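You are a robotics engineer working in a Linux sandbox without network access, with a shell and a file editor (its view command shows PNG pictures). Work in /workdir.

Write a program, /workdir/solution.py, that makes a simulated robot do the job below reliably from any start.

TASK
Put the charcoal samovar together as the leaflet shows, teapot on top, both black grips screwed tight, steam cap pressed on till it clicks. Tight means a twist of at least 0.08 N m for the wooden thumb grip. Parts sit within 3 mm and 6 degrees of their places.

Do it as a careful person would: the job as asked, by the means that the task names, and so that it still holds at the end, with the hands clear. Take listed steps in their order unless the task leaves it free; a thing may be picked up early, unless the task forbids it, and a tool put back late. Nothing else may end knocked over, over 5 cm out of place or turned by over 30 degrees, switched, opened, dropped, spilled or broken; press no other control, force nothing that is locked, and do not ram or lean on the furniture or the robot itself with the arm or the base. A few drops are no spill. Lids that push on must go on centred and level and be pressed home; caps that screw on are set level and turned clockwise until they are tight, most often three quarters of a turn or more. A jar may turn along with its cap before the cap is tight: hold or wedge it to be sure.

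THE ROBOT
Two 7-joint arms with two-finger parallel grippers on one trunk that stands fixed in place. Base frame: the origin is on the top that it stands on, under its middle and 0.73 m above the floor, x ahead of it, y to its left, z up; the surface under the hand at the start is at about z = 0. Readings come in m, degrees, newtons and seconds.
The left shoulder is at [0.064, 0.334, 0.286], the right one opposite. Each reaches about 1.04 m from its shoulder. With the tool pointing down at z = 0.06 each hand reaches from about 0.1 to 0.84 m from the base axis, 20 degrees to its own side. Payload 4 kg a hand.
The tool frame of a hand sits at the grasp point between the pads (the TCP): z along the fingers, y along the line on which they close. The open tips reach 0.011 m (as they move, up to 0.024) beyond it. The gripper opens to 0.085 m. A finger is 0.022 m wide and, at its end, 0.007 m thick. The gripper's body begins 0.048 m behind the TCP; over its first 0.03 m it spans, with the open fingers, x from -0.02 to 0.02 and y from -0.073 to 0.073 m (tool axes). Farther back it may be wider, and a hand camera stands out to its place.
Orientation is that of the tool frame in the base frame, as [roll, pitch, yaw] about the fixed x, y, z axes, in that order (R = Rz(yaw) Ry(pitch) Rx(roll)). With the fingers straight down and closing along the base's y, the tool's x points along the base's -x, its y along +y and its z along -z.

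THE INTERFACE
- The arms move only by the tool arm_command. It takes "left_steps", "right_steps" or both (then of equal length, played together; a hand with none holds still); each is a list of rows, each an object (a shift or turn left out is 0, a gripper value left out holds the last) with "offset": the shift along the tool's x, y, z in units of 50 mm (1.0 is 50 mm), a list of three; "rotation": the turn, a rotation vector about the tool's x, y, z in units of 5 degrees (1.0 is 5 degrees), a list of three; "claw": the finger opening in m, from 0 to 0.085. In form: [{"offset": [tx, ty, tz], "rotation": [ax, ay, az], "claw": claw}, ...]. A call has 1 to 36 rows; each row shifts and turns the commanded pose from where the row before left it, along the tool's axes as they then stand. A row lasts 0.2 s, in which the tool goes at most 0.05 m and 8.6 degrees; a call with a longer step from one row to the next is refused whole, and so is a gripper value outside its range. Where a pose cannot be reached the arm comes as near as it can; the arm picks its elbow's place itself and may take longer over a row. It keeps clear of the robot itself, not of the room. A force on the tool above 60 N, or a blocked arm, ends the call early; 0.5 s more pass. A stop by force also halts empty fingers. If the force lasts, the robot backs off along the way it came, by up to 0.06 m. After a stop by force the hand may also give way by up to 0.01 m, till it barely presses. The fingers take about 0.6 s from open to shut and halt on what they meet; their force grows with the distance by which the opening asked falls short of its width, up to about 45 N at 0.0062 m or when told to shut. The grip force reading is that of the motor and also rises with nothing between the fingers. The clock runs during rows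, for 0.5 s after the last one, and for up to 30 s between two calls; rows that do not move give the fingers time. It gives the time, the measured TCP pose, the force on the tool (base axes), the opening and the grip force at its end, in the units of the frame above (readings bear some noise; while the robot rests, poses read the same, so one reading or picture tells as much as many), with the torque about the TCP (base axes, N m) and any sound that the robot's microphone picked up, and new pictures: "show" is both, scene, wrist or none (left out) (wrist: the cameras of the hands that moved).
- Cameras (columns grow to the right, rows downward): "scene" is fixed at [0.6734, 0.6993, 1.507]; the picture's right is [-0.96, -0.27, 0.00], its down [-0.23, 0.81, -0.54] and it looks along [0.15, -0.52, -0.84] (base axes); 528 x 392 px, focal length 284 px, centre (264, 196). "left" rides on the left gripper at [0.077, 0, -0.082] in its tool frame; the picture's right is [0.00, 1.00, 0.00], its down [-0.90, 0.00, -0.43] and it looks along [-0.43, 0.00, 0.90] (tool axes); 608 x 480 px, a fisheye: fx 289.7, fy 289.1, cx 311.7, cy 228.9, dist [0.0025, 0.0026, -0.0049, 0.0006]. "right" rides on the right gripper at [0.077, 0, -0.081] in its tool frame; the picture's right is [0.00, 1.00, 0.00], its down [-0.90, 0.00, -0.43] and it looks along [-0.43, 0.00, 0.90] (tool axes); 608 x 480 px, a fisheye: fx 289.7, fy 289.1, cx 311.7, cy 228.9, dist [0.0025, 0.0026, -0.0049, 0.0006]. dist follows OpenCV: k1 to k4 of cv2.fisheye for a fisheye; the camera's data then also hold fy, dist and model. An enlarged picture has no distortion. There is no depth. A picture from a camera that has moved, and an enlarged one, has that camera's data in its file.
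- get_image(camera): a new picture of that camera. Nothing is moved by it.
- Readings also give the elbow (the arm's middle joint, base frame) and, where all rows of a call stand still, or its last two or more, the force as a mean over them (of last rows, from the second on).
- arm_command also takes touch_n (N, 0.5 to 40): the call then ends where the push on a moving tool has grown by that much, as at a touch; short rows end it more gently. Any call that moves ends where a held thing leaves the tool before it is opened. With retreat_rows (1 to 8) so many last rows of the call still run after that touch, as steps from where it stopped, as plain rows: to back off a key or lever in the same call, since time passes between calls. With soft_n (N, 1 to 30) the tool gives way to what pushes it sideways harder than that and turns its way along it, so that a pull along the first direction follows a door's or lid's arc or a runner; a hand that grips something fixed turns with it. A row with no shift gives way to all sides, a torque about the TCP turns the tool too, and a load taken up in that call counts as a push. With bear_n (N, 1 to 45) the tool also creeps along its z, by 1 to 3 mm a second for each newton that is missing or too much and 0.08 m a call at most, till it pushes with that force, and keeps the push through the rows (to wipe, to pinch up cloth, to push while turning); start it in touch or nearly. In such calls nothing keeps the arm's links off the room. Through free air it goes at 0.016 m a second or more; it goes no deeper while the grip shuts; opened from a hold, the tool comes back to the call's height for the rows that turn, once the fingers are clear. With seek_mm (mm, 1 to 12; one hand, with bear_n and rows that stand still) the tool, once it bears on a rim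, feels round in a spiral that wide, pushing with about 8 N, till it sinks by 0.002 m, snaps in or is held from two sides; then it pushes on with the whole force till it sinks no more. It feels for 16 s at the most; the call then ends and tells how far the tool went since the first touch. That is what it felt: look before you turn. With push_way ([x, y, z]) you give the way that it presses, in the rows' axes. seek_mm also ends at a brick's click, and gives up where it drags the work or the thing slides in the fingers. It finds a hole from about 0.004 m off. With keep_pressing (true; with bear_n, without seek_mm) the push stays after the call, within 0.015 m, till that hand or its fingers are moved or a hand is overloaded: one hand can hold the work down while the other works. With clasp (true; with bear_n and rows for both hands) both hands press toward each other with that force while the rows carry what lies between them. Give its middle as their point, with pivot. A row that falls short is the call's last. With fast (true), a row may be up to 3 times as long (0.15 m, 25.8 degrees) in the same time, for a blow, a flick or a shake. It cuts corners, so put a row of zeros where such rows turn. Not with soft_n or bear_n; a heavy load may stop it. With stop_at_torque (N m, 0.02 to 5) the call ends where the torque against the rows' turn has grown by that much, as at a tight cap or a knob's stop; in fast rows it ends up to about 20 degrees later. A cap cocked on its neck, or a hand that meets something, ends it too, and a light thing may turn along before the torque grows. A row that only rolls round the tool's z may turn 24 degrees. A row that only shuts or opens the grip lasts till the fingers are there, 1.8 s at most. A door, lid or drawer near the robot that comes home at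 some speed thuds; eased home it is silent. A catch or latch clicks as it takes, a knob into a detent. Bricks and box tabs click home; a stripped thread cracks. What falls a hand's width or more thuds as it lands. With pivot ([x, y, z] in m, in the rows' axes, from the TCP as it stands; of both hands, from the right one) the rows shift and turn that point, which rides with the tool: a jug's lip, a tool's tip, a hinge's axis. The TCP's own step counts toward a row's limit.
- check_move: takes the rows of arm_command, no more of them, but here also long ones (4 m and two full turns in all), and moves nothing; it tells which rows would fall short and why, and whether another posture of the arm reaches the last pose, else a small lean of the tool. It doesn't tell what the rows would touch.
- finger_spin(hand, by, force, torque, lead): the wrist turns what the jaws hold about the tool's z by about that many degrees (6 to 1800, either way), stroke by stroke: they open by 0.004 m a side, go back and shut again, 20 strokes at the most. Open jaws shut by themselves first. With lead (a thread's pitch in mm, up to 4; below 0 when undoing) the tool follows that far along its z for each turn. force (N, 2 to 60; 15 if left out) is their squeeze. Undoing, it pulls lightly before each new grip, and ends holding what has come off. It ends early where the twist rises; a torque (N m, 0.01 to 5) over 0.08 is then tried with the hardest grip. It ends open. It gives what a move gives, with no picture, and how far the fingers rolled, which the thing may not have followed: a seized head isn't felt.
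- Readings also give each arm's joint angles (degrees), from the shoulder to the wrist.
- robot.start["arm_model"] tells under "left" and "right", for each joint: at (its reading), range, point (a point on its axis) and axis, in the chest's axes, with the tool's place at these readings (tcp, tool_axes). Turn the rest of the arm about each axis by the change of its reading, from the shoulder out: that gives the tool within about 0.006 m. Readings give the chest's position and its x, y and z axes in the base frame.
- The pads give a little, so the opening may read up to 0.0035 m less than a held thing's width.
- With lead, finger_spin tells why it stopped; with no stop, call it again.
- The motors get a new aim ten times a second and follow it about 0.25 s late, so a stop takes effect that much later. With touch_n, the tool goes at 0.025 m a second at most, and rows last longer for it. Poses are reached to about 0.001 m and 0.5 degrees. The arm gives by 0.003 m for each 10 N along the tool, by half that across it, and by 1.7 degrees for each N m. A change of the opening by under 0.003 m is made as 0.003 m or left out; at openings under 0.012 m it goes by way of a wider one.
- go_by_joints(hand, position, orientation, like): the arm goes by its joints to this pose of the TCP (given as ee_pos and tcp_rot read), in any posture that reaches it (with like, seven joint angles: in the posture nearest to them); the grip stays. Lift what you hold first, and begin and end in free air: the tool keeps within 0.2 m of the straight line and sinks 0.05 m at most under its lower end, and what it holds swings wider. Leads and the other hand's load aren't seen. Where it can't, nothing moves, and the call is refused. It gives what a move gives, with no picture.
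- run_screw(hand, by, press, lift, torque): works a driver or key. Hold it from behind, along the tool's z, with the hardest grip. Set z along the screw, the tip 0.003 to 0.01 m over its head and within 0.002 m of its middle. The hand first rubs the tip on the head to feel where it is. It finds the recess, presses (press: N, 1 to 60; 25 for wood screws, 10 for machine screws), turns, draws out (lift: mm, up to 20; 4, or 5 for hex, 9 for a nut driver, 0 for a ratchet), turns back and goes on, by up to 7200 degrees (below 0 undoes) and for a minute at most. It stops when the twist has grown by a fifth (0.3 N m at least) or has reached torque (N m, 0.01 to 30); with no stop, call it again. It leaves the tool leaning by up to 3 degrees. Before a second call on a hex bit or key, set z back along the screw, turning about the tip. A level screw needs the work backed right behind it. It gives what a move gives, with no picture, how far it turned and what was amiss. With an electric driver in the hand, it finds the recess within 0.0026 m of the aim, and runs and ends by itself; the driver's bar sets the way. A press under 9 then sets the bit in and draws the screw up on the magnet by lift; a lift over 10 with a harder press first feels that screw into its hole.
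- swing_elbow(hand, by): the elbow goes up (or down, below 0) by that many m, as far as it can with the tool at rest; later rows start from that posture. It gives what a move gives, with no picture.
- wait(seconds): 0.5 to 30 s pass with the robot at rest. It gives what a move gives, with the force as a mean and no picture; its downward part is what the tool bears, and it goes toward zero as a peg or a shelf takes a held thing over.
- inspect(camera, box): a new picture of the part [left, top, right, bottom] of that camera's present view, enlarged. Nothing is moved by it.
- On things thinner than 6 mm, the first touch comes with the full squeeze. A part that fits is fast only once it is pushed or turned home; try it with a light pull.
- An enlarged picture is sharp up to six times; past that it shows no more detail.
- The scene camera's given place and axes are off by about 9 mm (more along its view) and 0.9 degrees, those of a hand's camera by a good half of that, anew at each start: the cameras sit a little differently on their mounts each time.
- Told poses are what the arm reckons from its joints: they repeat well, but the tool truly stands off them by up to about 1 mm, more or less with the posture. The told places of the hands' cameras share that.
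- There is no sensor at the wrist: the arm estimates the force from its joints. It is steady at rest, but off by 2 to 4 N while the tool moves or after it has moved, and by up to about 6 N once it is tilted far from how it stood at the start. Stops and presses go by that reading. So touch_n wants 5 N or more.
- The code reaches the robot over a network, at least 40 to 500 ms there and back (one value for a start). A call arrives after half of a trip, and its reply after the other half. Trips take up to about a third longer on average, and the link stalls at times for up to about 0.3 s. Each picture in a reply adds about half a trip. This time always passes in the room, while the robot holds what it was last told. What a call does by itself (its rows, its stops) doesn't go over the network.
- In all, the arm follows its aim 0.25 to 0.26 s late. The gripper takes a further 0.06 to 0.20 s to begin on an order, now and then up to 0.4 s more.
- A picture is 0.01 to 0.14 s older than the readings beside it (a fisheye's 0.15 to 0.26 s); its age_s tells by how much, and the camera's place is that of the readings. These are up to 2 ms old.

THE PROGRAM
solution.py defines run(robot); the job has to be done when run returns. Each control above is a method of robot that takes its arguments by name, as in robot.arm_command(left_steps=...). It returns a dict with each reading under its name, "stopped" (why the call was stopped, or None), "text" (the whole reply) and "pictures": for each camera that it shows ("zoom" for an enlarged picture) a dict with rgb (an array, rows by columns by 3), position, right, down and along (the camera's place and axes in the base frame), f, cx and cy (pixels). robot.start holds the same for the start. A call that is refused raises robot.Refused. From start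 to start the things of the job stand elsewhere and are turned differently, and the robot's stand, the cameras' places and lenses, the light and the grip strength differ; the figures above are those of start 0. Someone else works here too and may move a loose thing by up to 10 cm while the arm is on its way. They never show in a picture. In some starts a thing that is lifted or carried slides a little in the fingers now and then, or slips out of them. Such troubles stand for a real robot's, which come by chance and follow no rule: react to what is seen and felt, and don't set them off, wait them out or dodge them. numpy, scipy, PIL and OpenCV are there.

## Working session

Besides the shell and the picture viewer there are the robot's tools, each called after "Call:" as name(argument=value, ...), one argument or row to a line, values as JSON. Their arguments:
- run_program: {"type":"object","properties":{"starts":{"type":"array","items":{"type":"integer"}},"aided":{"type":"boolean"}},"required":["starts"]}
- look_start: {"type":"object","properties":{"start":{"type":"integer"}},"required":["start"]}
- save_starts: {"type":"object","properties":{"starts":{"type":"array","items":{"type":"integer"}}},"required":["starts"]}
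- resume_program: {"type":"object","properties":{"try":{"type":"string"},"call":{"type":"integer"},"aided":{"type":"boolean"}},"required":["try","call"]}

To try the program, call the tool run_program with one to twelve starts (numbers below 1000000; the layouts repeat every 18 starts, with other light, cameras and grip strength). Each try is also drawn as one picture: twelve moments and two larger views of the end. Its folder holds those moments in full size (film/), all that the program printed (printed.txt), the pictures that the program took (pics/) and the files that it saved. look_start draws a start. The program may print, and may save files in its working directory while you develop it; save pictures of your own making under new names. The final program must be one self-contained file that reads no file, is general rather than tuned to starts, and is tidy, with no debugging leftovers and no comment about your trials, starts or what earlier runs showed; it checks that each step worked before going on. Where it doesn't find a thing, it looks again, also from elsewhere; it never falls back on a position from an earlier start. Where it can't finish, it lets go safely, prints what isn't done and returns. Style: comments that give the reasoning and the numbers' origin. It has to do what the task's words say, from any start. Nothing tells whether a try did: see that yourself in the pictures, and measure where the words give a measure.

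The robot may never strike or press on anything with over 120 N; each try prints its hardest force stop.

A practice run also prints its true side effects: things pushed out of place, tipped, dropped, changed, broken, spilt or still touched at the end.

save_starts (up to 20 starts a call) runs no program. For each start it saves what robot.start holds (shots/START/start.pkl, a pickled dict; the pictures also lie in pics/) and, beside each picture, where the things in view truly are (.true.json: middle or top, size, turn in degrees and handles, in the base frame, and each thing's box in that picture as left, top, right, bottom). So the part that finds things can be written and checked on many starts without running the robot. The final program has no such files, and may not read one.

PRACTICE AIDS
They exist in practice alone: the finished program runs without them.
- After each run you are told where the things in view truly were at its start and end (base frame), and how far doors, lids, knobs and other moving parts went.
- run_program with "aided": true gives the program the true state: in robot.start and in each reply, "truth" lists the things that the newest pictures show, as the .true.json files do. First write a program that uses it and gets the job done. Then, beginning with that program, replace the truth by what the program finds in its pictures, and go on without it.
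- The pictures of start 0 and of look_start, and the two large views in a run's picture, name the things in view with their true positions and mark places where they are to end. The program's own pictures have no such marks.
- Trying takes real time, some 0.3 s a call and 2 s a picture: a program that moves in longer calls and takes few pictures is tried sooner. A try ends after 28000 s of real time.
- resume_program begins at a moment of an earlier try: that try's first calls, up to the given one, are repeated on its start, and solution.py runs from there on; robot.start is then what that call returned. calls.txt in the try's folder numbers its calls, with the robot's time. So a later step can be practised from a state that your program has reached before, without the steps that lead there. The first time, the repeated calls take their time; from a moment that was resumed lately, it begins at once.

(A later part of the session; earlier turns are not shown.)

```bash
cd /workdir; cat dev/src/10_math.py dev/src/20_shape.py dev/src/35_hand.py
```

```text
import contextlib
import functools
import itertools
from collections import namedtuple

import cv2
import numpy as np
from scipy.optimize import least_squares
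from scipy.spatial.transform import Rotation

MM = 0.001
DEG = np.pi / 180
X, Y, Z = np.eye(3)


class Trouble(Exception):
    """A step did not go as planned; another look and another attempt may mend it."""


class Stuck(Exception):
    """All that might have mended it has been tried."""


# ---------------------------------------------------------------- rigid motions (4 x 4 matrices, metres, radians)

def unit(v):
    v = np.asarray(v, float)
    return v / (np.linalg.norm(v, axis=-1, keepdims=True) + 1e-12)


def frame(rotation=np.eye(3), position=(0, 0, 0)):
    """A pose, or a stack of poses if either argument is a stack."""
    pose = np.zeros(np.broadcast_shapes(np.shape(rotation)[:-2], np.shape(position)[:-1]) + (4, 4))
    pose[..., :3, :3], pose[..., :3, 3], pose[..., 3, 3] = rotation, position, 1
    return pose


def shift(v):
    return frame(position=v)


def turn(vector):
    return frame(Rotation.from_rotvec(vector).as_matrix())


def raised(pose, height):
    return shift(np.multiply.outer(height, Z)) @ pose


def inverse(pose):
    return np.linalg.inv(pose)


def carry(pose, points):
    """Points as moved by a pose, or by each of a stack of poses."""
    if pose.ndim > 2:
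        return np.asarray(points) @ pose[..., :3, :3].swapaxes(-1, -2) + pose[..., None, :3, 3]
    return np.asarray(points) @ pose[:3, :3].T + pose[:3, 3]


def nudge(x):
    """The small motion with shift x[:3] and rotation vector x[3:6]."""
    return frame(cv2.Rodrigues(np.asarray(x[3:6], float))[0], x[:3])


def rotation_vector(pose):
    return Rotation.from_matrix(pose[..., :3, :3]).as_rotvec()


def swing(a, b):
    """The smallest turn that takes direction a to direction b."""
    axis = np.cross(a, b)
    if np.linalg.norm(axis) < 1e-9:
        axis = np.cross(a, X if abs(a[0]) < 0.9 else Y)
    return turn(unit(axis) * angle_between(a, b))


def angle_between(a, b):
    return np.arccos(np.clip((unit(a) * unit(b)).sum(-1), -1, 1))


def heading(v):
    return np.arctan2(v[..., 1], v[..., 0])


def level(angle):
    return np.stack([np.cos(angle), np.sin(angle), np.zeros_like(angle)], -1)


def wrap(angle):
    return (angle + np.pi) % (2 * np.pi) - np.pi


def standing(position, yaw=0.0):
    return shift(position) @ turn(np.multiply.outer(yaw, Z))


def spins(count):
    """Turns about z that divide the full circle evenly."""
    return standing((0, 0, 0), np.arange(count) * 2 * np.pi / count)


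def is_flat(pose):
    return abs(pose[2, 2]) > np.cos(0.1 * DEG)


def alike(a, b, distance, angle):
    return np.linalg.norm(a[:3, 3] - b[:3, 3]) < distance and np.linalg.norm(rotation_vector(inverse(a) @ b)) < angle


def nearest(poses, pose):
    return poses[np.abs(poses - pose).sum((1, 2)).argmin()]


def upright(pose, height):
    """The pose stood straight, with its origin at that height."""
    return standing((*pose[:2, 3], height), heading(pose[:3, 0]))


def apart(a, b):
    """The distance of two places as seen from above."""
    return np.linalg.norm((np.asarray(a) - b)[..., :2], axis=-1)



# ---------------------------------------------------------------- shapes and the edges that they show

def lathe(profile, at=(0, 0, 0), axis=Z):
    """A turned piece. Its closed profile is (radius, height) pairs in mm: out along the foot, up, and back in."""
    return np.reshape(profile, (-1, 2)) * MM, shift(np.array(at) * MM) @ swing(Z, unit(axis))


def rod(a, b, radius):
    length = np.linalg.norm(np.subtract(b, a))
    return lathe([0, 0, radius, 0, radius, length, 0, length], a, np.subtract(b, a))


def bent_rod(corners, radius):
    return [rod(a, b, radius) for a, b in zip(corners, corners[1:])]


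def block(low, high, pose=np.eye(4)):
    """A box between two opposite corners (mm), as half its size and the pose of its middle."""
    return np.subtract(high, low) * MM / 2, pose @ shift(np.add(high, low) * MM / 2)


FAR = 30 * MM  # gaps wider than this are all alike


class Shape:
    """A rigid thing of turned pieces, tubes (their ends draw no edge), wires (edges only) and blocks (bulk only).

    Corners of a profile that turn by less than blunt degrees look rounded, and show only where they form the outline.
    """

    def __init__(self, pieces=(), tubes=(), wires=(), blocks=(), blunt=40):
        self.blunt, self.edged, self.tubes = blunt * DEG, pieces, tubes
        self.pieces, self.wires, self.blocks = [*pieces, *tubes], np.reshape(wires, (-1, 2, 3)) * MM, blocks
        rings, bands = [], []
        cloud = [carry(pose, half * np.array(list(itertools.product((-1, 1), repeat=3)))) for half, pose in blocks]
        for k, (profile, pose) in enumerate(self.pieces):
            cloud.append(carry(pose, np.concatenate([r * level(np.arange(0, 2 * np.pi, min(0.008 / r, 0.5))) + z * Z
                                                     for r, z in profile if r > 0])))
            ahead = np.roll(profile, -1, 0)
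            normal = unit((ahead - profile) @ [[0, -1], [1, 0]])
            for i, (r, z) in enumerate(profile):
                if max(r, ahead[i, 0]) > 0:
                    bands.append([*pose[:3, 3], *pose[:3, 2], r, z, *ahead[i], *normal[i]])
                if r > 0 and k < len(pieces):
                    rings.append((pose, r, z, normal[i - 1], normal[i]))
        self.rings, self.bands, self.sampled = rings, np.reshape(bands, (-1, 12)), {}
        self.clouds, self.cloud = cloud, np.concatenate(cloud)
        self.low, self.high = self.cloud.min(0), self.cloud.max(0)
        self.middle = (self.low + self.high) / 2
        self.radius = np.linalg.norm(self.cloud - self.middle, axis=1).max()

    def split(self):
        """The shape as two: the round core on its axis, and the details that stick out of that and show its turn."""
        return [Shape(*([(profile, pose) for profile, pose in kind if (np.abs(pose[:2, 2:]).max() < 1e-4) == on_axis]
                        for kind in (self.edged, self.tubes))) for on_axis in (True, False)]

    def distance(self, points):
        """How far points (own axes) are outside the shape, up to FAR; below zero inside."""
        gap = np.full(len(points), FAR)
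        near = np.flatnonzero(((points > self.low - FAR) & (points < self.high + FAR)).all(1))
        for profile, pose in self.pieces if len(near) else ():
            x, y, z = ((points[near] - pose[:3, 3]) @ pose[:3, :3]).T
            flat = np.column_stack([np.hypot(x, y), z])
            close = ((flat > profile.min(0) - FAR) & (flat < profile.max(0) + FAR)).all(1)
            (dr, dz), (run_r, run_z) = flat[close].T[..., None] - profile.T[:, None], (np.roll(profile, -1, 0) - profile).T
            s = np.clip((dr * run_r + dz * run_z) / (run_r ** 2 + run_z ** 2), 0, 1)
            walls_beyond = (((dz < 0) != (dz < run_z)) & ((dr * run_z < dz * run_r) == (run_z > 0))).sum(1)
            here = np.hypot(dr - s * run_r, dz - s * run_z).min(1) * (1 - 2 * (walls_beyond % 2))
            gap[near[close]] = np.minimum(gap[near[close]], here)
        for half, pose in self.blocks:
            over = np.abs((points[near] - pose[:3, 3]) @ pose[:3, :3]) - half
            gap[near] = np.minimum(gap[near], np.linalg.norm(np.maximum(over, 0), axis=1) + np.minimum(over.max(1), 0))
        return gap

    def ring_points(self, step):
        """Points round every corner of the profiles, with their tangents and the normals of the two faces there."""
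        if step not in self.sampled:
            out = [np.zeros((0, 4, 3))]
            for pose, r, z, before, after in self.rings:
                t = np.linspace(0, 2 * np.pi, max(8, int(2 * np.pi * r / step)), endpoint=False)[:, None]
                out_ward, axis = np.cos(t) * pose[:3, 0] + np.sin(t) * pose[:3, 1], pose[:3, 2]
                out.append(np.stack([pose[:3, 3] + r * out_ward + z * axis, np.cross(axis, out_ward),
                                     before[0] * out_ward + before[1] * axis,
                                     after[0] * out_ward + after[1] * axis], 1))
            self.sampled[step] = np.concatenate(out).transpose(1, 0, 2)
        return self.sampled[step]

    def hits(self, eye, points):
        """Where the rays from eye (0) through points (1) meet the surface: (rays, bands, 2), inf for a miss."""
        centre, axis, (r0, z0, r1, z1, nr, nz) = self.bands[:, :3], self.bands[:, 3:6], self.bands[:, 6:].T
        ray, off = points - eye, eye - centre
        z_eye, z_ray = (off * axis).sum(1), ray @ axis.T
        rr = (ray * ray).sum(1)[:, None] - z_ray ** 2, ray @ off.T - z_eye * z_ray, (off * off).sum(1) - z_eye ** 2
        k0, k1 = nr * r0 + nz * (z0 - z_eye), -nz * z_ray
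        a, b, c = nr ** 2 * rr[0] - k1 ** 2, nr ** 2 * rr[1] - k0 * k1, nr ** 2 * rr[2] - k0 ** 2
        square = np.where(np.abs(nr) < 1e-6, 0, b * b - a * c)
        out = []
        for sign in (-1, 1):
            t = (-b + sign * np.sqrt(np.maximum(square, 0))) / (a + 1e-30)
            dr = np.sqrt(np.maximum(rr[0] * t * t + 2 * rr[1] * t + rr[2], 0)) - r0
            dz = z_eye + t * z_ray - z0
            along = (dr * (r1 - r0) + dz * (z1 - z0)) / ((r1 - r0) ** 2 + (z1 - z0) ** 2)
            real = (square >= 0) & (t > 0) & (along >= 0) & (along <= 1) & (np.abs(dr * nr + dz * nz) < 1e-5)
            out.append(np.where(real, t, np.inf))
        return np.stack(out, 2)

    def edges(self, eye, step):
        """The edges seen from eye (own axes), about step apart: points, tangents, outward normals, is-outline."""
        step = 1.25 ** round(np.log(step) / np.log(1.25))
        point, tangent, before, after = self.ring_points(step)
        front = [((eye - point) * n).sum(1) > 0 for n in (before, after)]
        keep = (front[0] != front[1]) | (front[0] & ((before * after).sum(1) < np.cos(self.blunt)))
        found = [(point[keep], tangent[keep], unit(before + after)[keep])]
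        for band in self.bands:
            centre, axis, (r0, z0, r1, z1, nr, nz) = band[:3], band[3:6], band[6:]
            height = (eye - centre) @ axis
            toward = eye - centre - height * axis
            graze = (nr * r0 - nz * (height - z0)) / (nr * np.linalg.norm(toward) + 1e-12)
            count = round(np.hypot(r1 - r0, z1 - z0) / step)
            if nr > 0 and abs(graze) < 1 and count:
                toward, s = unit(toward), (np.arange(count)[:, None] + 0.5) / count
                sideways = np.sqrt(1 - graze ** 2) * np.cross(axis, toward)
                for out_ward in (graze * toward + sideways, graze * toward - sideways):
                    run = (r1 - r0) * out_ward + (z1 - z0) * axis
                    found.append((centre + r0 * out_ward + z0 * axis + s * run, unit(run) + 0 * s,
                                  nr * out_ward + nz * axis + 0 * s))
        for a, b in self.wires:
            count = max(1, round(np.linalg.norm(b - a) / step))
            s = (np.arange(count)[:, None] + 0.5) / count
            found.append((a + s * (b - a), unit(b - a) + 0 * s, Z + 0 * s))
        point, tangent, normal = (np.concatenate(v) for v in zip(*found))
        first = self.hits(eye, point + 0.08 * MM * normal).min((1, 2), initial=np.inf)
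        seen = first > 1
        return point[seen], tangent[seen], normal[seen], np.isinf(first[seen])



# ---------------------------------------------------------------- the hand's outline (tool axes)

OPEN = 0.085
DOWN = turn(Y * np.pi)
MOUNT = frame(np.column_stack([Y, unit([-0.9028, 0, -0.43]), unit([-0.43, 0, 0.9028])]), (0.0769, 0, -0.0818))
PAD_HALF, PAD_LENGTH = 11 * MM, 37.5 * MM


def tip_reach(opening):
    """How far the finger tips stand beyond the TCP: the pads swing on 57 mm links, from 11 mm (open) to 24 mm."""
    return np.sqrt(0.05715 ** 2 - (opening / 2 - 0.0049) ** 2) - 0.0326


def hand_bars(opening):
    """The hand as bars, in mm: the two ends (y, z) of the middle line, half the width, and the span in x."""
    face, tip = opening / 2 / MM, tip_reach(opening) / MM
    joint, elbow = (face + 8, tip - 45), (face + 26, tip - 50)
    finger = [((face + 3.3, tip), (face + 3.3, tip - 37.5), 3.3, -11, 11),
              ((face + 10, tip - 6), (face + 10, tip - 42), 3.5, -7.5, 7.5),
              ((face + 7, tip - 38), (12.7, -80), 7, -19, 19),
              (joint, (face + 32, tip - 50), 7, -13.5, 13.5),
              (elbow, (63, -108 + 1.4 * tip), 7, -14, 14)]
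    mirrored = [((-a[0], a[1]), (-b[0], b[1]), *rest) for a, b, *rest in finger]
    return finger + mirrored + [((0, -46), (0, -78), 27, -17, 17), ((0, -78), (0, -140), 40, -36, 36)]


# The wrist, the camera, and the block on the other side.
UNSEEN_BARS = [((0, -140), (0, -300), 43, -43, 43), ((0, -72), (0, -126), 20, 36, 90), ((0, -78), (0, -140), 16, -52, -36)]


def bar_points(bar, gap):
    """Points on a bar's surface, at most gap (mm) apart."""
    a, b, half, x0, x1 = np.array(bar[0], float), np.array(bar[1], float), *bar[2:]
    counts = [int(size / gap) + 2 for size in (np.linalg.norm(b - a), 2 * half, x1 - x0)]
    grid = np.stack(np.meshgrid(*[np.linspace(0, 1, n) for n in counts]), -1).reshape(-1, 3)
    s, t, u = grid[((grid == 0) | (grid == 1)).any(1)].T
    flat = a + s[:, None] * (b - a) + (2 * t[:, None] - 1) * half * (unit(b - a) @ [[0, 1], [-1, 0]])
    return np.column_stack([x0 + u * (x1 - x0), flat]) * MM


@functools.lru_cache(64)
def hand_points(opening, gap):
    """Points on the hand's surface: gap (mm) apart on the fingers, twice that on the bulkier pieces behind them."""
    return np.concatenate([bar_points(bar, gap if bar[2] < 10 else 2 * gap) for bar in hand_bars(opening) + UNSEEN_BARS])


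def tip_points(opening):
    """Points on the pads' ends, where a grasp is tightest; the inner ones keep 1.5 mm off what is pinched."""
    across = np.linspace(-PAD_HALF, PAD_HALF, 9)
    return np.array([(x, side * (opening / 2 + depth * MM), tip_reach(opening))
                     for side in (-1, 1) for depth, xs in ((1.5, across), (6.6, across[::8])) for x in xs])
```

```bash
cd /workdir; cat dev/src/40_fit.py dev/src/45_search.py dev/src/47_rough.py
```

```text
# ---------------------------------------------------------------- pictures, and fitting shapes to them

class View:
    """A whole (fisheye) or an enlarged (pinhole) picture. told is the camera's told pose, fix its mount's error."""

    def __init__(self, picture, fix=np.eye(4)):
        axes = np.column_stack([picture["right"], picture["down"], picture["along"]])
        self.told = frame(Rotation.from_matrix(axes).as_matrix(), picture["position"])
        self.camera = self.told @ fix
        self.rgb, self.f, self.dist = picture["rgb"], picture["f"], picture.get("dist")
        self.scale = np.array([self.f, picture.get("fy", self.f)])
        self.centre = np.array([picture["cx"], picture["cy"]]) - 0.5
        self.free = np.zeros(self.rgb.shape[:2], np.uint8)
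        self.free[4:-4, 4:-4] = 1
        if self.dist is not None:  # the fisheye's image ends about 62 degrees off its axis
            self.free &= cv2.circle(0 * self.free, self.centre.astype(int), int(60 * DEG * self.f), 1, -1)
        self.blockers = []  # shapes that may hide what is looked for, each with its pose as seen from the camera
        self.maps = {}
        # The root lifts the faint edges of black parts to a par with those of bright ones.
        tone = cv2.GaussianBlur(np.sqrt(self.rgb.astype(np.float32) + 8) * 16, (0, 0), 1.0)
        self.slopes = [cv2.Sobel(tone, cv2.CV_32F, *order, scale=1 / 8) for order in ((1, 0), (0, 1))]
        self.grain = max(0.35, float(np.quantile(np.linalg.norm(self.slopes[0][::3, ::3], axis=2), 0.3)))

    def pixels(self, points):
        """Columns and rows of points that are given in the camera's axes."""
        if self.dist is None:
            return self.centre + self.scale * points[..., :2] / np.maximum(points[..., 2:], 1e-3)
        aside = np.hypot(points[..., :1], points[..., 1:2]) + 1e-9
        angle = np.minimum(np.arctan2(aside, points[..., 2:]), np.pi / 2)
        return self.centre + self.scale * points[..., :2] * (angle * np.polyval([*self.dist[::-1], 1], angle ** 2) / aside)

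    def project(self, points):
        return self.pixels(carry(inverse(self.camera), points))

    def sees(self, pixels):
        return sample(self.free, pixels, cv2.INTER_NEAREST) > 0

    def outline(self, shape, pose, spacing=5):
        """A shape's edges (pose in the camera's axes) that the picture can show: points, pixels, outward normals."""
        step = spacing * max(pose[2, 3], 0.05) / self.f
        point, tangent, normal, outer = shape.edges(inverse(pose)[:3, 3], step)
        pixel, ahead, beside = (self.pixels(carry(pose, point + 1e-4 * d)) for d in (0, tangent, normal))
        across = unit(ahead - pixel) @ [[0, -1], [1, 0]]
        across *= np.where(((beside - pixel) * across).sum(1) < 0, -1, 1)[:, None]
        # Edges that run toward the camera are drawn short; they count by their length in the picture.
        length = np.minimum(np.linalg.norm(ahead - pixel, axis=1) * step / 1e-4 / spacing, 1.5)
        # Edges that fall on top of each other count once.
        cells = np.unique((pixel / spacing).round() @ [1, 4096], return_inverse=True)[1]
        length *= np.minimum(1.6 / np.bincount(cells, length + 1e-9), 1)[cells]
        keep = self.sees(pixel)
        for other, its_pose in self.blockers:
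            into = inverse(its_pose)
            keep[keep] = other.hits(into[:3, 3], carry(into @ pose, point[keep])).min((1, 2), initial=9) > 0.995
        return point[keep], pixel[keep], across[keep], length[keep], outer[keep]

    def crossings(self, pixel, across, reach):
        """How surely a sharp edge crosses each normal (0 to 1), and at which offset, in steps of one pixel."""
        steps = np.arange(-reach - 3, reach + 4, dtype=float)
        along = across @ [[0, 1], [-1, 0]]
        line = pixel[:, None] + steps[:, None] * across[:, None]
        sx, sy = (sum(sample(s, line + k * along[:, None]) for k in (-1.5, 0, 1.5)) / 3 for s in self.slopes)
        rise = np.linalg.norm(sx * across[:, None, :1] + sy * across[:, None, 1:], axis=2)
        skew = np.linalg.norm(sx * along[:, None, :1] + sy * along[:, None, 1:], axis=2)[:, 3:-3]
        mid, left, right = rise[:, 3:-3], rise[:, 2:-4], rise[:, 4:-2]
        # Shadows and reflections are soft: only what stands out from the slope 3 px to the side counts.
        sharp = np.maximum(mid - np.minimum(rise[:, :-6], rise[:, 6:]) / 2 - (rise[:, :-6] + rise[:, 6:]) / 4, 0)
        sure = sharp ** 2 / (sharp ** 2 + (2.5 * self.grain) ** 2) / (1 + (skew / (0.35 * mid + 1e-6)) ** 4)
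        peak = (mid >= left) & (mid > right) & self.sees(line[:, 3:-3])
        offset = steps[3:-3] + np.clip((right - left) / (2 * (2 * mid - left - right) + 1e-6), -0.5, 0.5)
        return sure * peak, offset


def sample(image, pixels, how=cv2.INTER_LINEAR):
    where = np.clip(pixels, -99, 9999).astype(np.float32)
    if where.size == 0:
        return np.zeros(where.shape[:-1] + image.shape[2:], image.dtype)
    grid = where.reshape(-1, where.shape[-2], 2)
    return cv2.remap(image, grid, None, how).reshape(where.shape[:-1] + image.shape[2:])


def solve(shape, views, place, spread, widths, x=None, spacing=5):
    """Finds the numbers x for which the shape, at place(x, view) in each camera's axes, lies on the pictures' edges.

    spread is how far each number is expected to be from zero. Each round pairs the model's edges with those in the
    picture within about one of widths (px). Also returns the share and the length (px) of the edges that were met.
    """
    spread = np.asarray(spread, float)
    x = np.zeros(len(spread)) if x is None else np.array(x, float)
    loose = np.flatnonzero(spread)
    for width in widths:
        normal, pull = np.diag(spread[loose] ** -2.0), -x[loose] / spread[loose] ** 2
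        met = total = 0.0
        for view in views:
            pose = place(x, view)
            point, pixel, across, length, _ = view.outline(shape, pose, spacing)
            if not len(point):
                continue
            sure, offset = view.crossings(pixel, across, int(2.5 * width + 1))
            near = sure * np.exp(-0.5 * (offset / width) ** 2)
            met += length @ (sure * np.exp(-0.5 * offset ** 2)).max(1)
            total += length.sum()
            if width < 2:
                near = near * (near == near.max(1, keepdims=True))
            weight = near.sum(1)
            miss = (near * offset).sum(1) / (weight + 1e-9)
            # Neighbouring points share their errors, so each is taken as good to no better than 1 px.
            weight = length * weight / (weight + 0.3) / max(1.0, width / 2) ** 2
            moved = [view.pixels(carry(place(x + 1e-5 * np.eye(len(x))[i], view), point)) for i in loose]
            slope = (((np.array(moved) - pixel) * across).sum(2) / 1e-5).T
            normal += slope.T @ (slope * weight[:, None])
            pull += slope.T @ (weight * miss)
        x[loose] += np.linalg.solve(normal, pull)
    return x, met / max(total, 1.0), met * spacing


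COARSE = (8, 8, 6, 6, 4, 4, 3, 2)
FINE = (3, 2, 1.5, 1.2, 1, 1)


class Match(namedtuple("Match", "pose share length")):
    @property
    def merit(self):
        """The evidence for a fit: the length of the edges met, less half the length of those missed."""
        return self.length * (1.5 - 0.5 / max(self.share, 0.01))

    @property
    def worth(self):
        """A fit that may tilt always does a little better than a flat one, so it has to do clearly better."""
        return self.merit * (1 if is_flat(self.pose) else 0.88)

    @property
    def sure(self):
        """The right shape meets 0.6 to 0.95 of its edges; a wrong one, under 0.55 or only a short stretch."""
        return self.share > 0.55 and self.merit > 150


def fit(shape, views, pose, spread, widths=COARSE + FINE, pivot=None, x=None, spacing=5):
    """Refines a pose. spread is along and about the pivot's axes, by default the shape's own, at its middle."""
    pivot = pose @ shift(shape.middle[2] * Z) if pivot is None else pivot
    before, after = {view: inverse(view.camera) @ pivot for view in views}, inverse(pivot) @ pose
    x, share, length = solve(shape, views, lambda x, view: before[view] @ nudge(x) @ after, spread, widths, x, spacing)
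    return Match(pivot @ nudge(x) @ after, share, length)



def covered(view, clouds, margin):
    """The part of a picture that convex clouds of points (camera's axes) cover, widened by margin (px)."""
    mask = np.zeros_like(view.free)
    for points in clouds:
        points = points[points[:, 2] > 0.015]
        if len(points) > 2:
            cv2.fillConvexPoly(mask, cv2.convexHull(view.pixels(points).round().astype(np.int32)), 1)
    return cv2.dilate(mask, np.ones((2 * margin + 1,) * 2, np.uint8)) > 0


def hide_hand(view, opening):
    """Marks the part of a picture that the camera's own hand covers."""
    to_camera = inverse(view.camera) @ view.told @ inverse(MOUNT)
    view.free[covered(view, [carry(to_camera, bar_points(bar, 15)) for bar in hand_bars(opening)],
                      int(0.004 * view.f) + 1)] = 0


def edge_maps(view, cell):
    """For each of twelve directions, how clearly a sharp edge with that normal passes each cell of the picture."""
    sx, sy = view.slopes
    xx, xy, yy = (cv2.GaussianBlur((a * b).sum(2), (0, 0), 1.0) for a, b in ((sx, sx), (sx, sy), (sy, sy)))
    size = np.sqrt((sx * sx + sy * sy).sum(2))
    sharp = np.maximum(size - cv2.GaussianBlur(size, (0, 0), 3.0), 0)
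    sure = sharp ** 2 / (sharp ** 2 + (2 * view.grain) ** 2) * view.free
    spin = np.hypot(xx - yy, 2 * xy) + 1e-6
    maps = []
    for k in range(12):
        alike = ((xx - yy) * np.cos(k * np.pi / 6) + 2 * xy * np.sin(k * np.pi / 6)) / spin
        wide = cv2.dilate(sure * np.maximum(alike, 0) ** 4, np.ones((cell, cell), np.uint8))
        maps.append(cv2.GaussianBlur(wide, (0, 0), 0.6 * cell)[::cell, ::cell])
    maps = np.array(maps, np.float32)
    # Texture answers in all directions; taking off the mean keeps it from passing for an outline.
    return maps - 0.5 * maps.mean(0)


def search(shape, view, poses, reach, blur, keep):
    """Slides each pose up to reach across the picture, in steps of about blur (both m); returns the best ones."""
    to_camera = inverse(view.camera)
    scale = view.f / (to_camera @ poses[0])[2, 3]
    cell = max(2, round(blur * scale))
    n = max(1, round(reach * scale / cell))
    if cell not in view.maps:
        view.maps[cell] = edge_maps(view, cell)
    maps = np.pad(view.maps[cell], ((0, 0), (n, n + 1), (n, n + 1)))
    windows = np.lib.stride_tricks.sliding_window_view(maps, (2 * n + 1, 2 * n + 1), (1, 2))
    found = []
    for pose in poses:
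        seen = to_camera @ pose
        _, pixel, across, length, outer = view.outline(shape, seen, 2.5 * cell)
        if len(pixel) < 6:
            continue
        column, row = (pixel / cell).round().astype(int).T
        bins = (np.arctan2(across[:, 1], across[:, 0]) / np.pi * 12).round().astype(int) % 12
        weight = length * (1 + outer)
        score = np.tensordot(weight, windows[bins, row, column], 1) / weight.sum() ** 0.75
        r, c = np.unravel_index(score.argmax(), score.shape)
        slide = np.array([c - n, r - n, 0]) * cell * seen[2, 3] / view.f
        # Sliding changes the side from which the thing is seen, so it is turned along with the line of sight.
        spin = swing(seen[:3, 3], seen[:3, 3] + slide)[:3, :3]
        found.append((score.max(), view.camera @ frame(spin @ seen[:3, :3], seen[:3, 3] + slide)))
    return [pose for _, pose in sorted(found, key=lambda f: -f[0])[:keep]]


def directions(count):
    """Unit vectors spread evenly over the sphere, from straight up to straight down."""
    z, t = np.linspace(1, -1, count), np.arange(count) * np.pi * (3 - np.sqrt(5))
    return np.column_stack([np.sqrt(1 - z * z) * np.cos(t), np.sqrt(1 - z * z) * np.sin(t), z])



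def log_colours(rgb, blur):
    return np.log(cv2.GaussianBlur(rgb.astype(np.float32), (0, 0), blur) + 8)


def paleness(view):
    """High for board and paper, middling for wood, low for brass, in light or shadow. Print is closed over first."""
    closed = cv2.morphologyEx(view.rgb, cv2.MORPH_CLOSE, cv2.getStructuringElement(cv2.MORPH_ELLIPSE, (19, 19)))
    return log_colours(closed, 1.5) @ np.float32([-0.85, 0, 1])


def scan(views, images, inner, outer, poses):
    """For each pose, by how much the images are higher at its inner points than at the outer ones paired with them."""
    score = 0.0
    for view, image in zip(views, images):
        a, b = (view.project(carry(poses, points)) for points in (inner, outer))
        # Capping each pair keeps a few strong contrasts from outvoting the rest of the outline.
        score = score + (np.clip(sample(image, a) - sample(image, b), -0.1, 0.2) * view.sees(a) * view.sees(b)).mean(1)
    return score


def border(corners, width):
    """Pairs of points along a rectangle's sides, width inside and width outside of it."""
    ahead = np.roll(corners, -1, 0) - corners
    inward = np.repeat(unit(np.roll(ahead, -1, 0)), 8, 0)
    line = (corners[:, None] + np.linspace(0.08, 0.92, 8)[:, None] * ahead[:, None]).reshape(-1, 3)
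    return line + width * inward, line - width * inward


def table_poses(yaws, height=0.0):
    """A coarse grid of poses over the part of the table that the arms can reach."""
    grid = np.stack(np.meshgrid(np.arange(0.1, 0.9, 0.02), np.arange(-0.8, 0.8, 0.02), [height]), -1).reshape(-1, 3)
    return (shift(grid)[:, None] @ standing((0, 0, 0), np.array(yaws) * DEG)).reshape(-1, 4, 4)


def roughly(views, pairs, poses):
    """That one of the poses which suits the pictures best, refined by ever smaller random steps."""
    images, random = [paleness(view) for view in views], np.random.default_rng(0)
    batches = np.array_split(poses, len(poses) // 4000 + 1)
    pose = poses[np.concatenate([scan(views, images, *pairs(0.025), batch) for batch in batches]).argmax()]
    for width in (0.02, 0.016, 0.012, 0.01):
        poses = pose @ standing(random.normal(0, 0.6 * width, (600, 3)) * (1, 1, 0), random.normal(0, 2 * width, 600))
        pose = poses[scan(views, images, *pairs(width), poses).argmax()]
    return pose


CELL = 2 * MM


def blobs(colours, shown):
    """Spots that stand out from their surroundings in a map of the ground: their contrast and cell, the best first."""
    # Shadows darken the ground but hardly change its hue, so brightness counts for less.
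    colours = colours @ np.float32([[0.12, 0.7, 0.4], [0.12, 0, -0.8], [0.12, -0.7, 0.4]])

    def mean(size):
        weight = cv2.GaussianBlur(shown.astype(np.float32), (0, 0), size)[..., None]
        return cv2.GaussianBlur(colours * shown[..., None], (0, 0), size) / np.where(weight > 0.6, weight, np.nan)

    found = []
    for radius in (4, 6, 9, 14, 22, 36):
        middle, around = mean(0.5 * radius), np.pad(mean(0.25 * radius), ((64, 64), (64, 64), (0, 0)), constant_values=np.nan)
        steps = 64 + (1.7 * radius * level(np.arange(12) * 30 * DEG)[:, :2]).round().astype(int)
        contrast = np.array([np.linalg.norm(middle - around[r:r + len(shown), c:c + shown.shape[1]], axis=2)
                             for r, c in steps])
        # An edge or a stripe looks the same both ways along itself; a spot differs along every line through it.
        score = np.nan_to_num(np.fmin.reduce(np.fmin(contrast[:6], contrast[6:]) + np.fmax(contrast[:6], contrast[6:]))) / 2
        score[np.isnan(contrast).sum(0) > 5] = 0
        peaks = (score == cv2.dilate(score, np.ones((2 * radius + 1,) * 2, np.uint8))) & (score > 0.05)
        found += [(score[tuple(cell)], cell) for cell in np.argwhere(peaks)]
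    return sorted(found, key=lambda blob: -blob[0])
```

```bash
cd /workdir; cat dev/ed.py; awk 'length>120 {print FILENAME":"FNR": "length}' dev/src/*.py; python -m pyflakes --version; python -m pycodestyle --version; python -m pylint --version; head -5 dev/src/10_math.py; ls dev/src
```

```text
def sub(p,*pairs):
    p=p if '/' in p else 'dev/src/'+p; s=open(p).read()
    for a,b in pairs:
        if isinstance(a,tuple):
            i=s.index(a[0]); j=s.index(a[1],i) if a[1] else len(s); s=s[:i]+b+s[j:]
        else:
            assert s.count(a)==1,(p,a,s.count(a)); s=s.replace(a,b)
    open(p,'w').write(s)
dev/src/20_shape.py:66: 123
dev/src/30_parts.py:71: 125
dev/src/30_parts.py:87: 121
dev/src/30_parts.py:100: 122
dev/src/35_hand.py:30: 123
dev/src/35_hand.py:46: 121
dev/src/40_fit.py:31: 123
dev/src/47_rough.py:62: 126
dev/src/47_rough.py:67: 124
dev/src/65_eyes.py:23: 125
dev/src/65_eyes.py:24: 121
dev/src/65_eyes.py:86: 123
dev/src/67_find.py:26: 124
dev/src/67_find.py:34: 125
dev/src/67_find.py:97: 122
dev/src/67_find.py:111: 128
dev/src/67_find.py:119: 123
dev/src/67_find.py:154: 124
dev/src/67_find.py:157: 128
dev/src/67_find.py:191: 127
dev/src/70_plan.py:172: 127
dev/src/70_plan.py:175: 121
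dev/src/70_plan.py:197: 122
dev/src/80_handle.py:44: 124
import contextlib
import functools
import itertools
from collections import namedtuple

10_math.py
20_shape.py
30_parts.py
35_hand.py
40_fit.py
45_search.py
47_rough.py
50_arm.py
60_scene.py
65_eyes.py
67_find.py
70_plan.py
80_handle.py
90_job.py
python3.13: No module named pyflakes
python3.13: No module named pycodestyle
python3.13: No module named pylint
```

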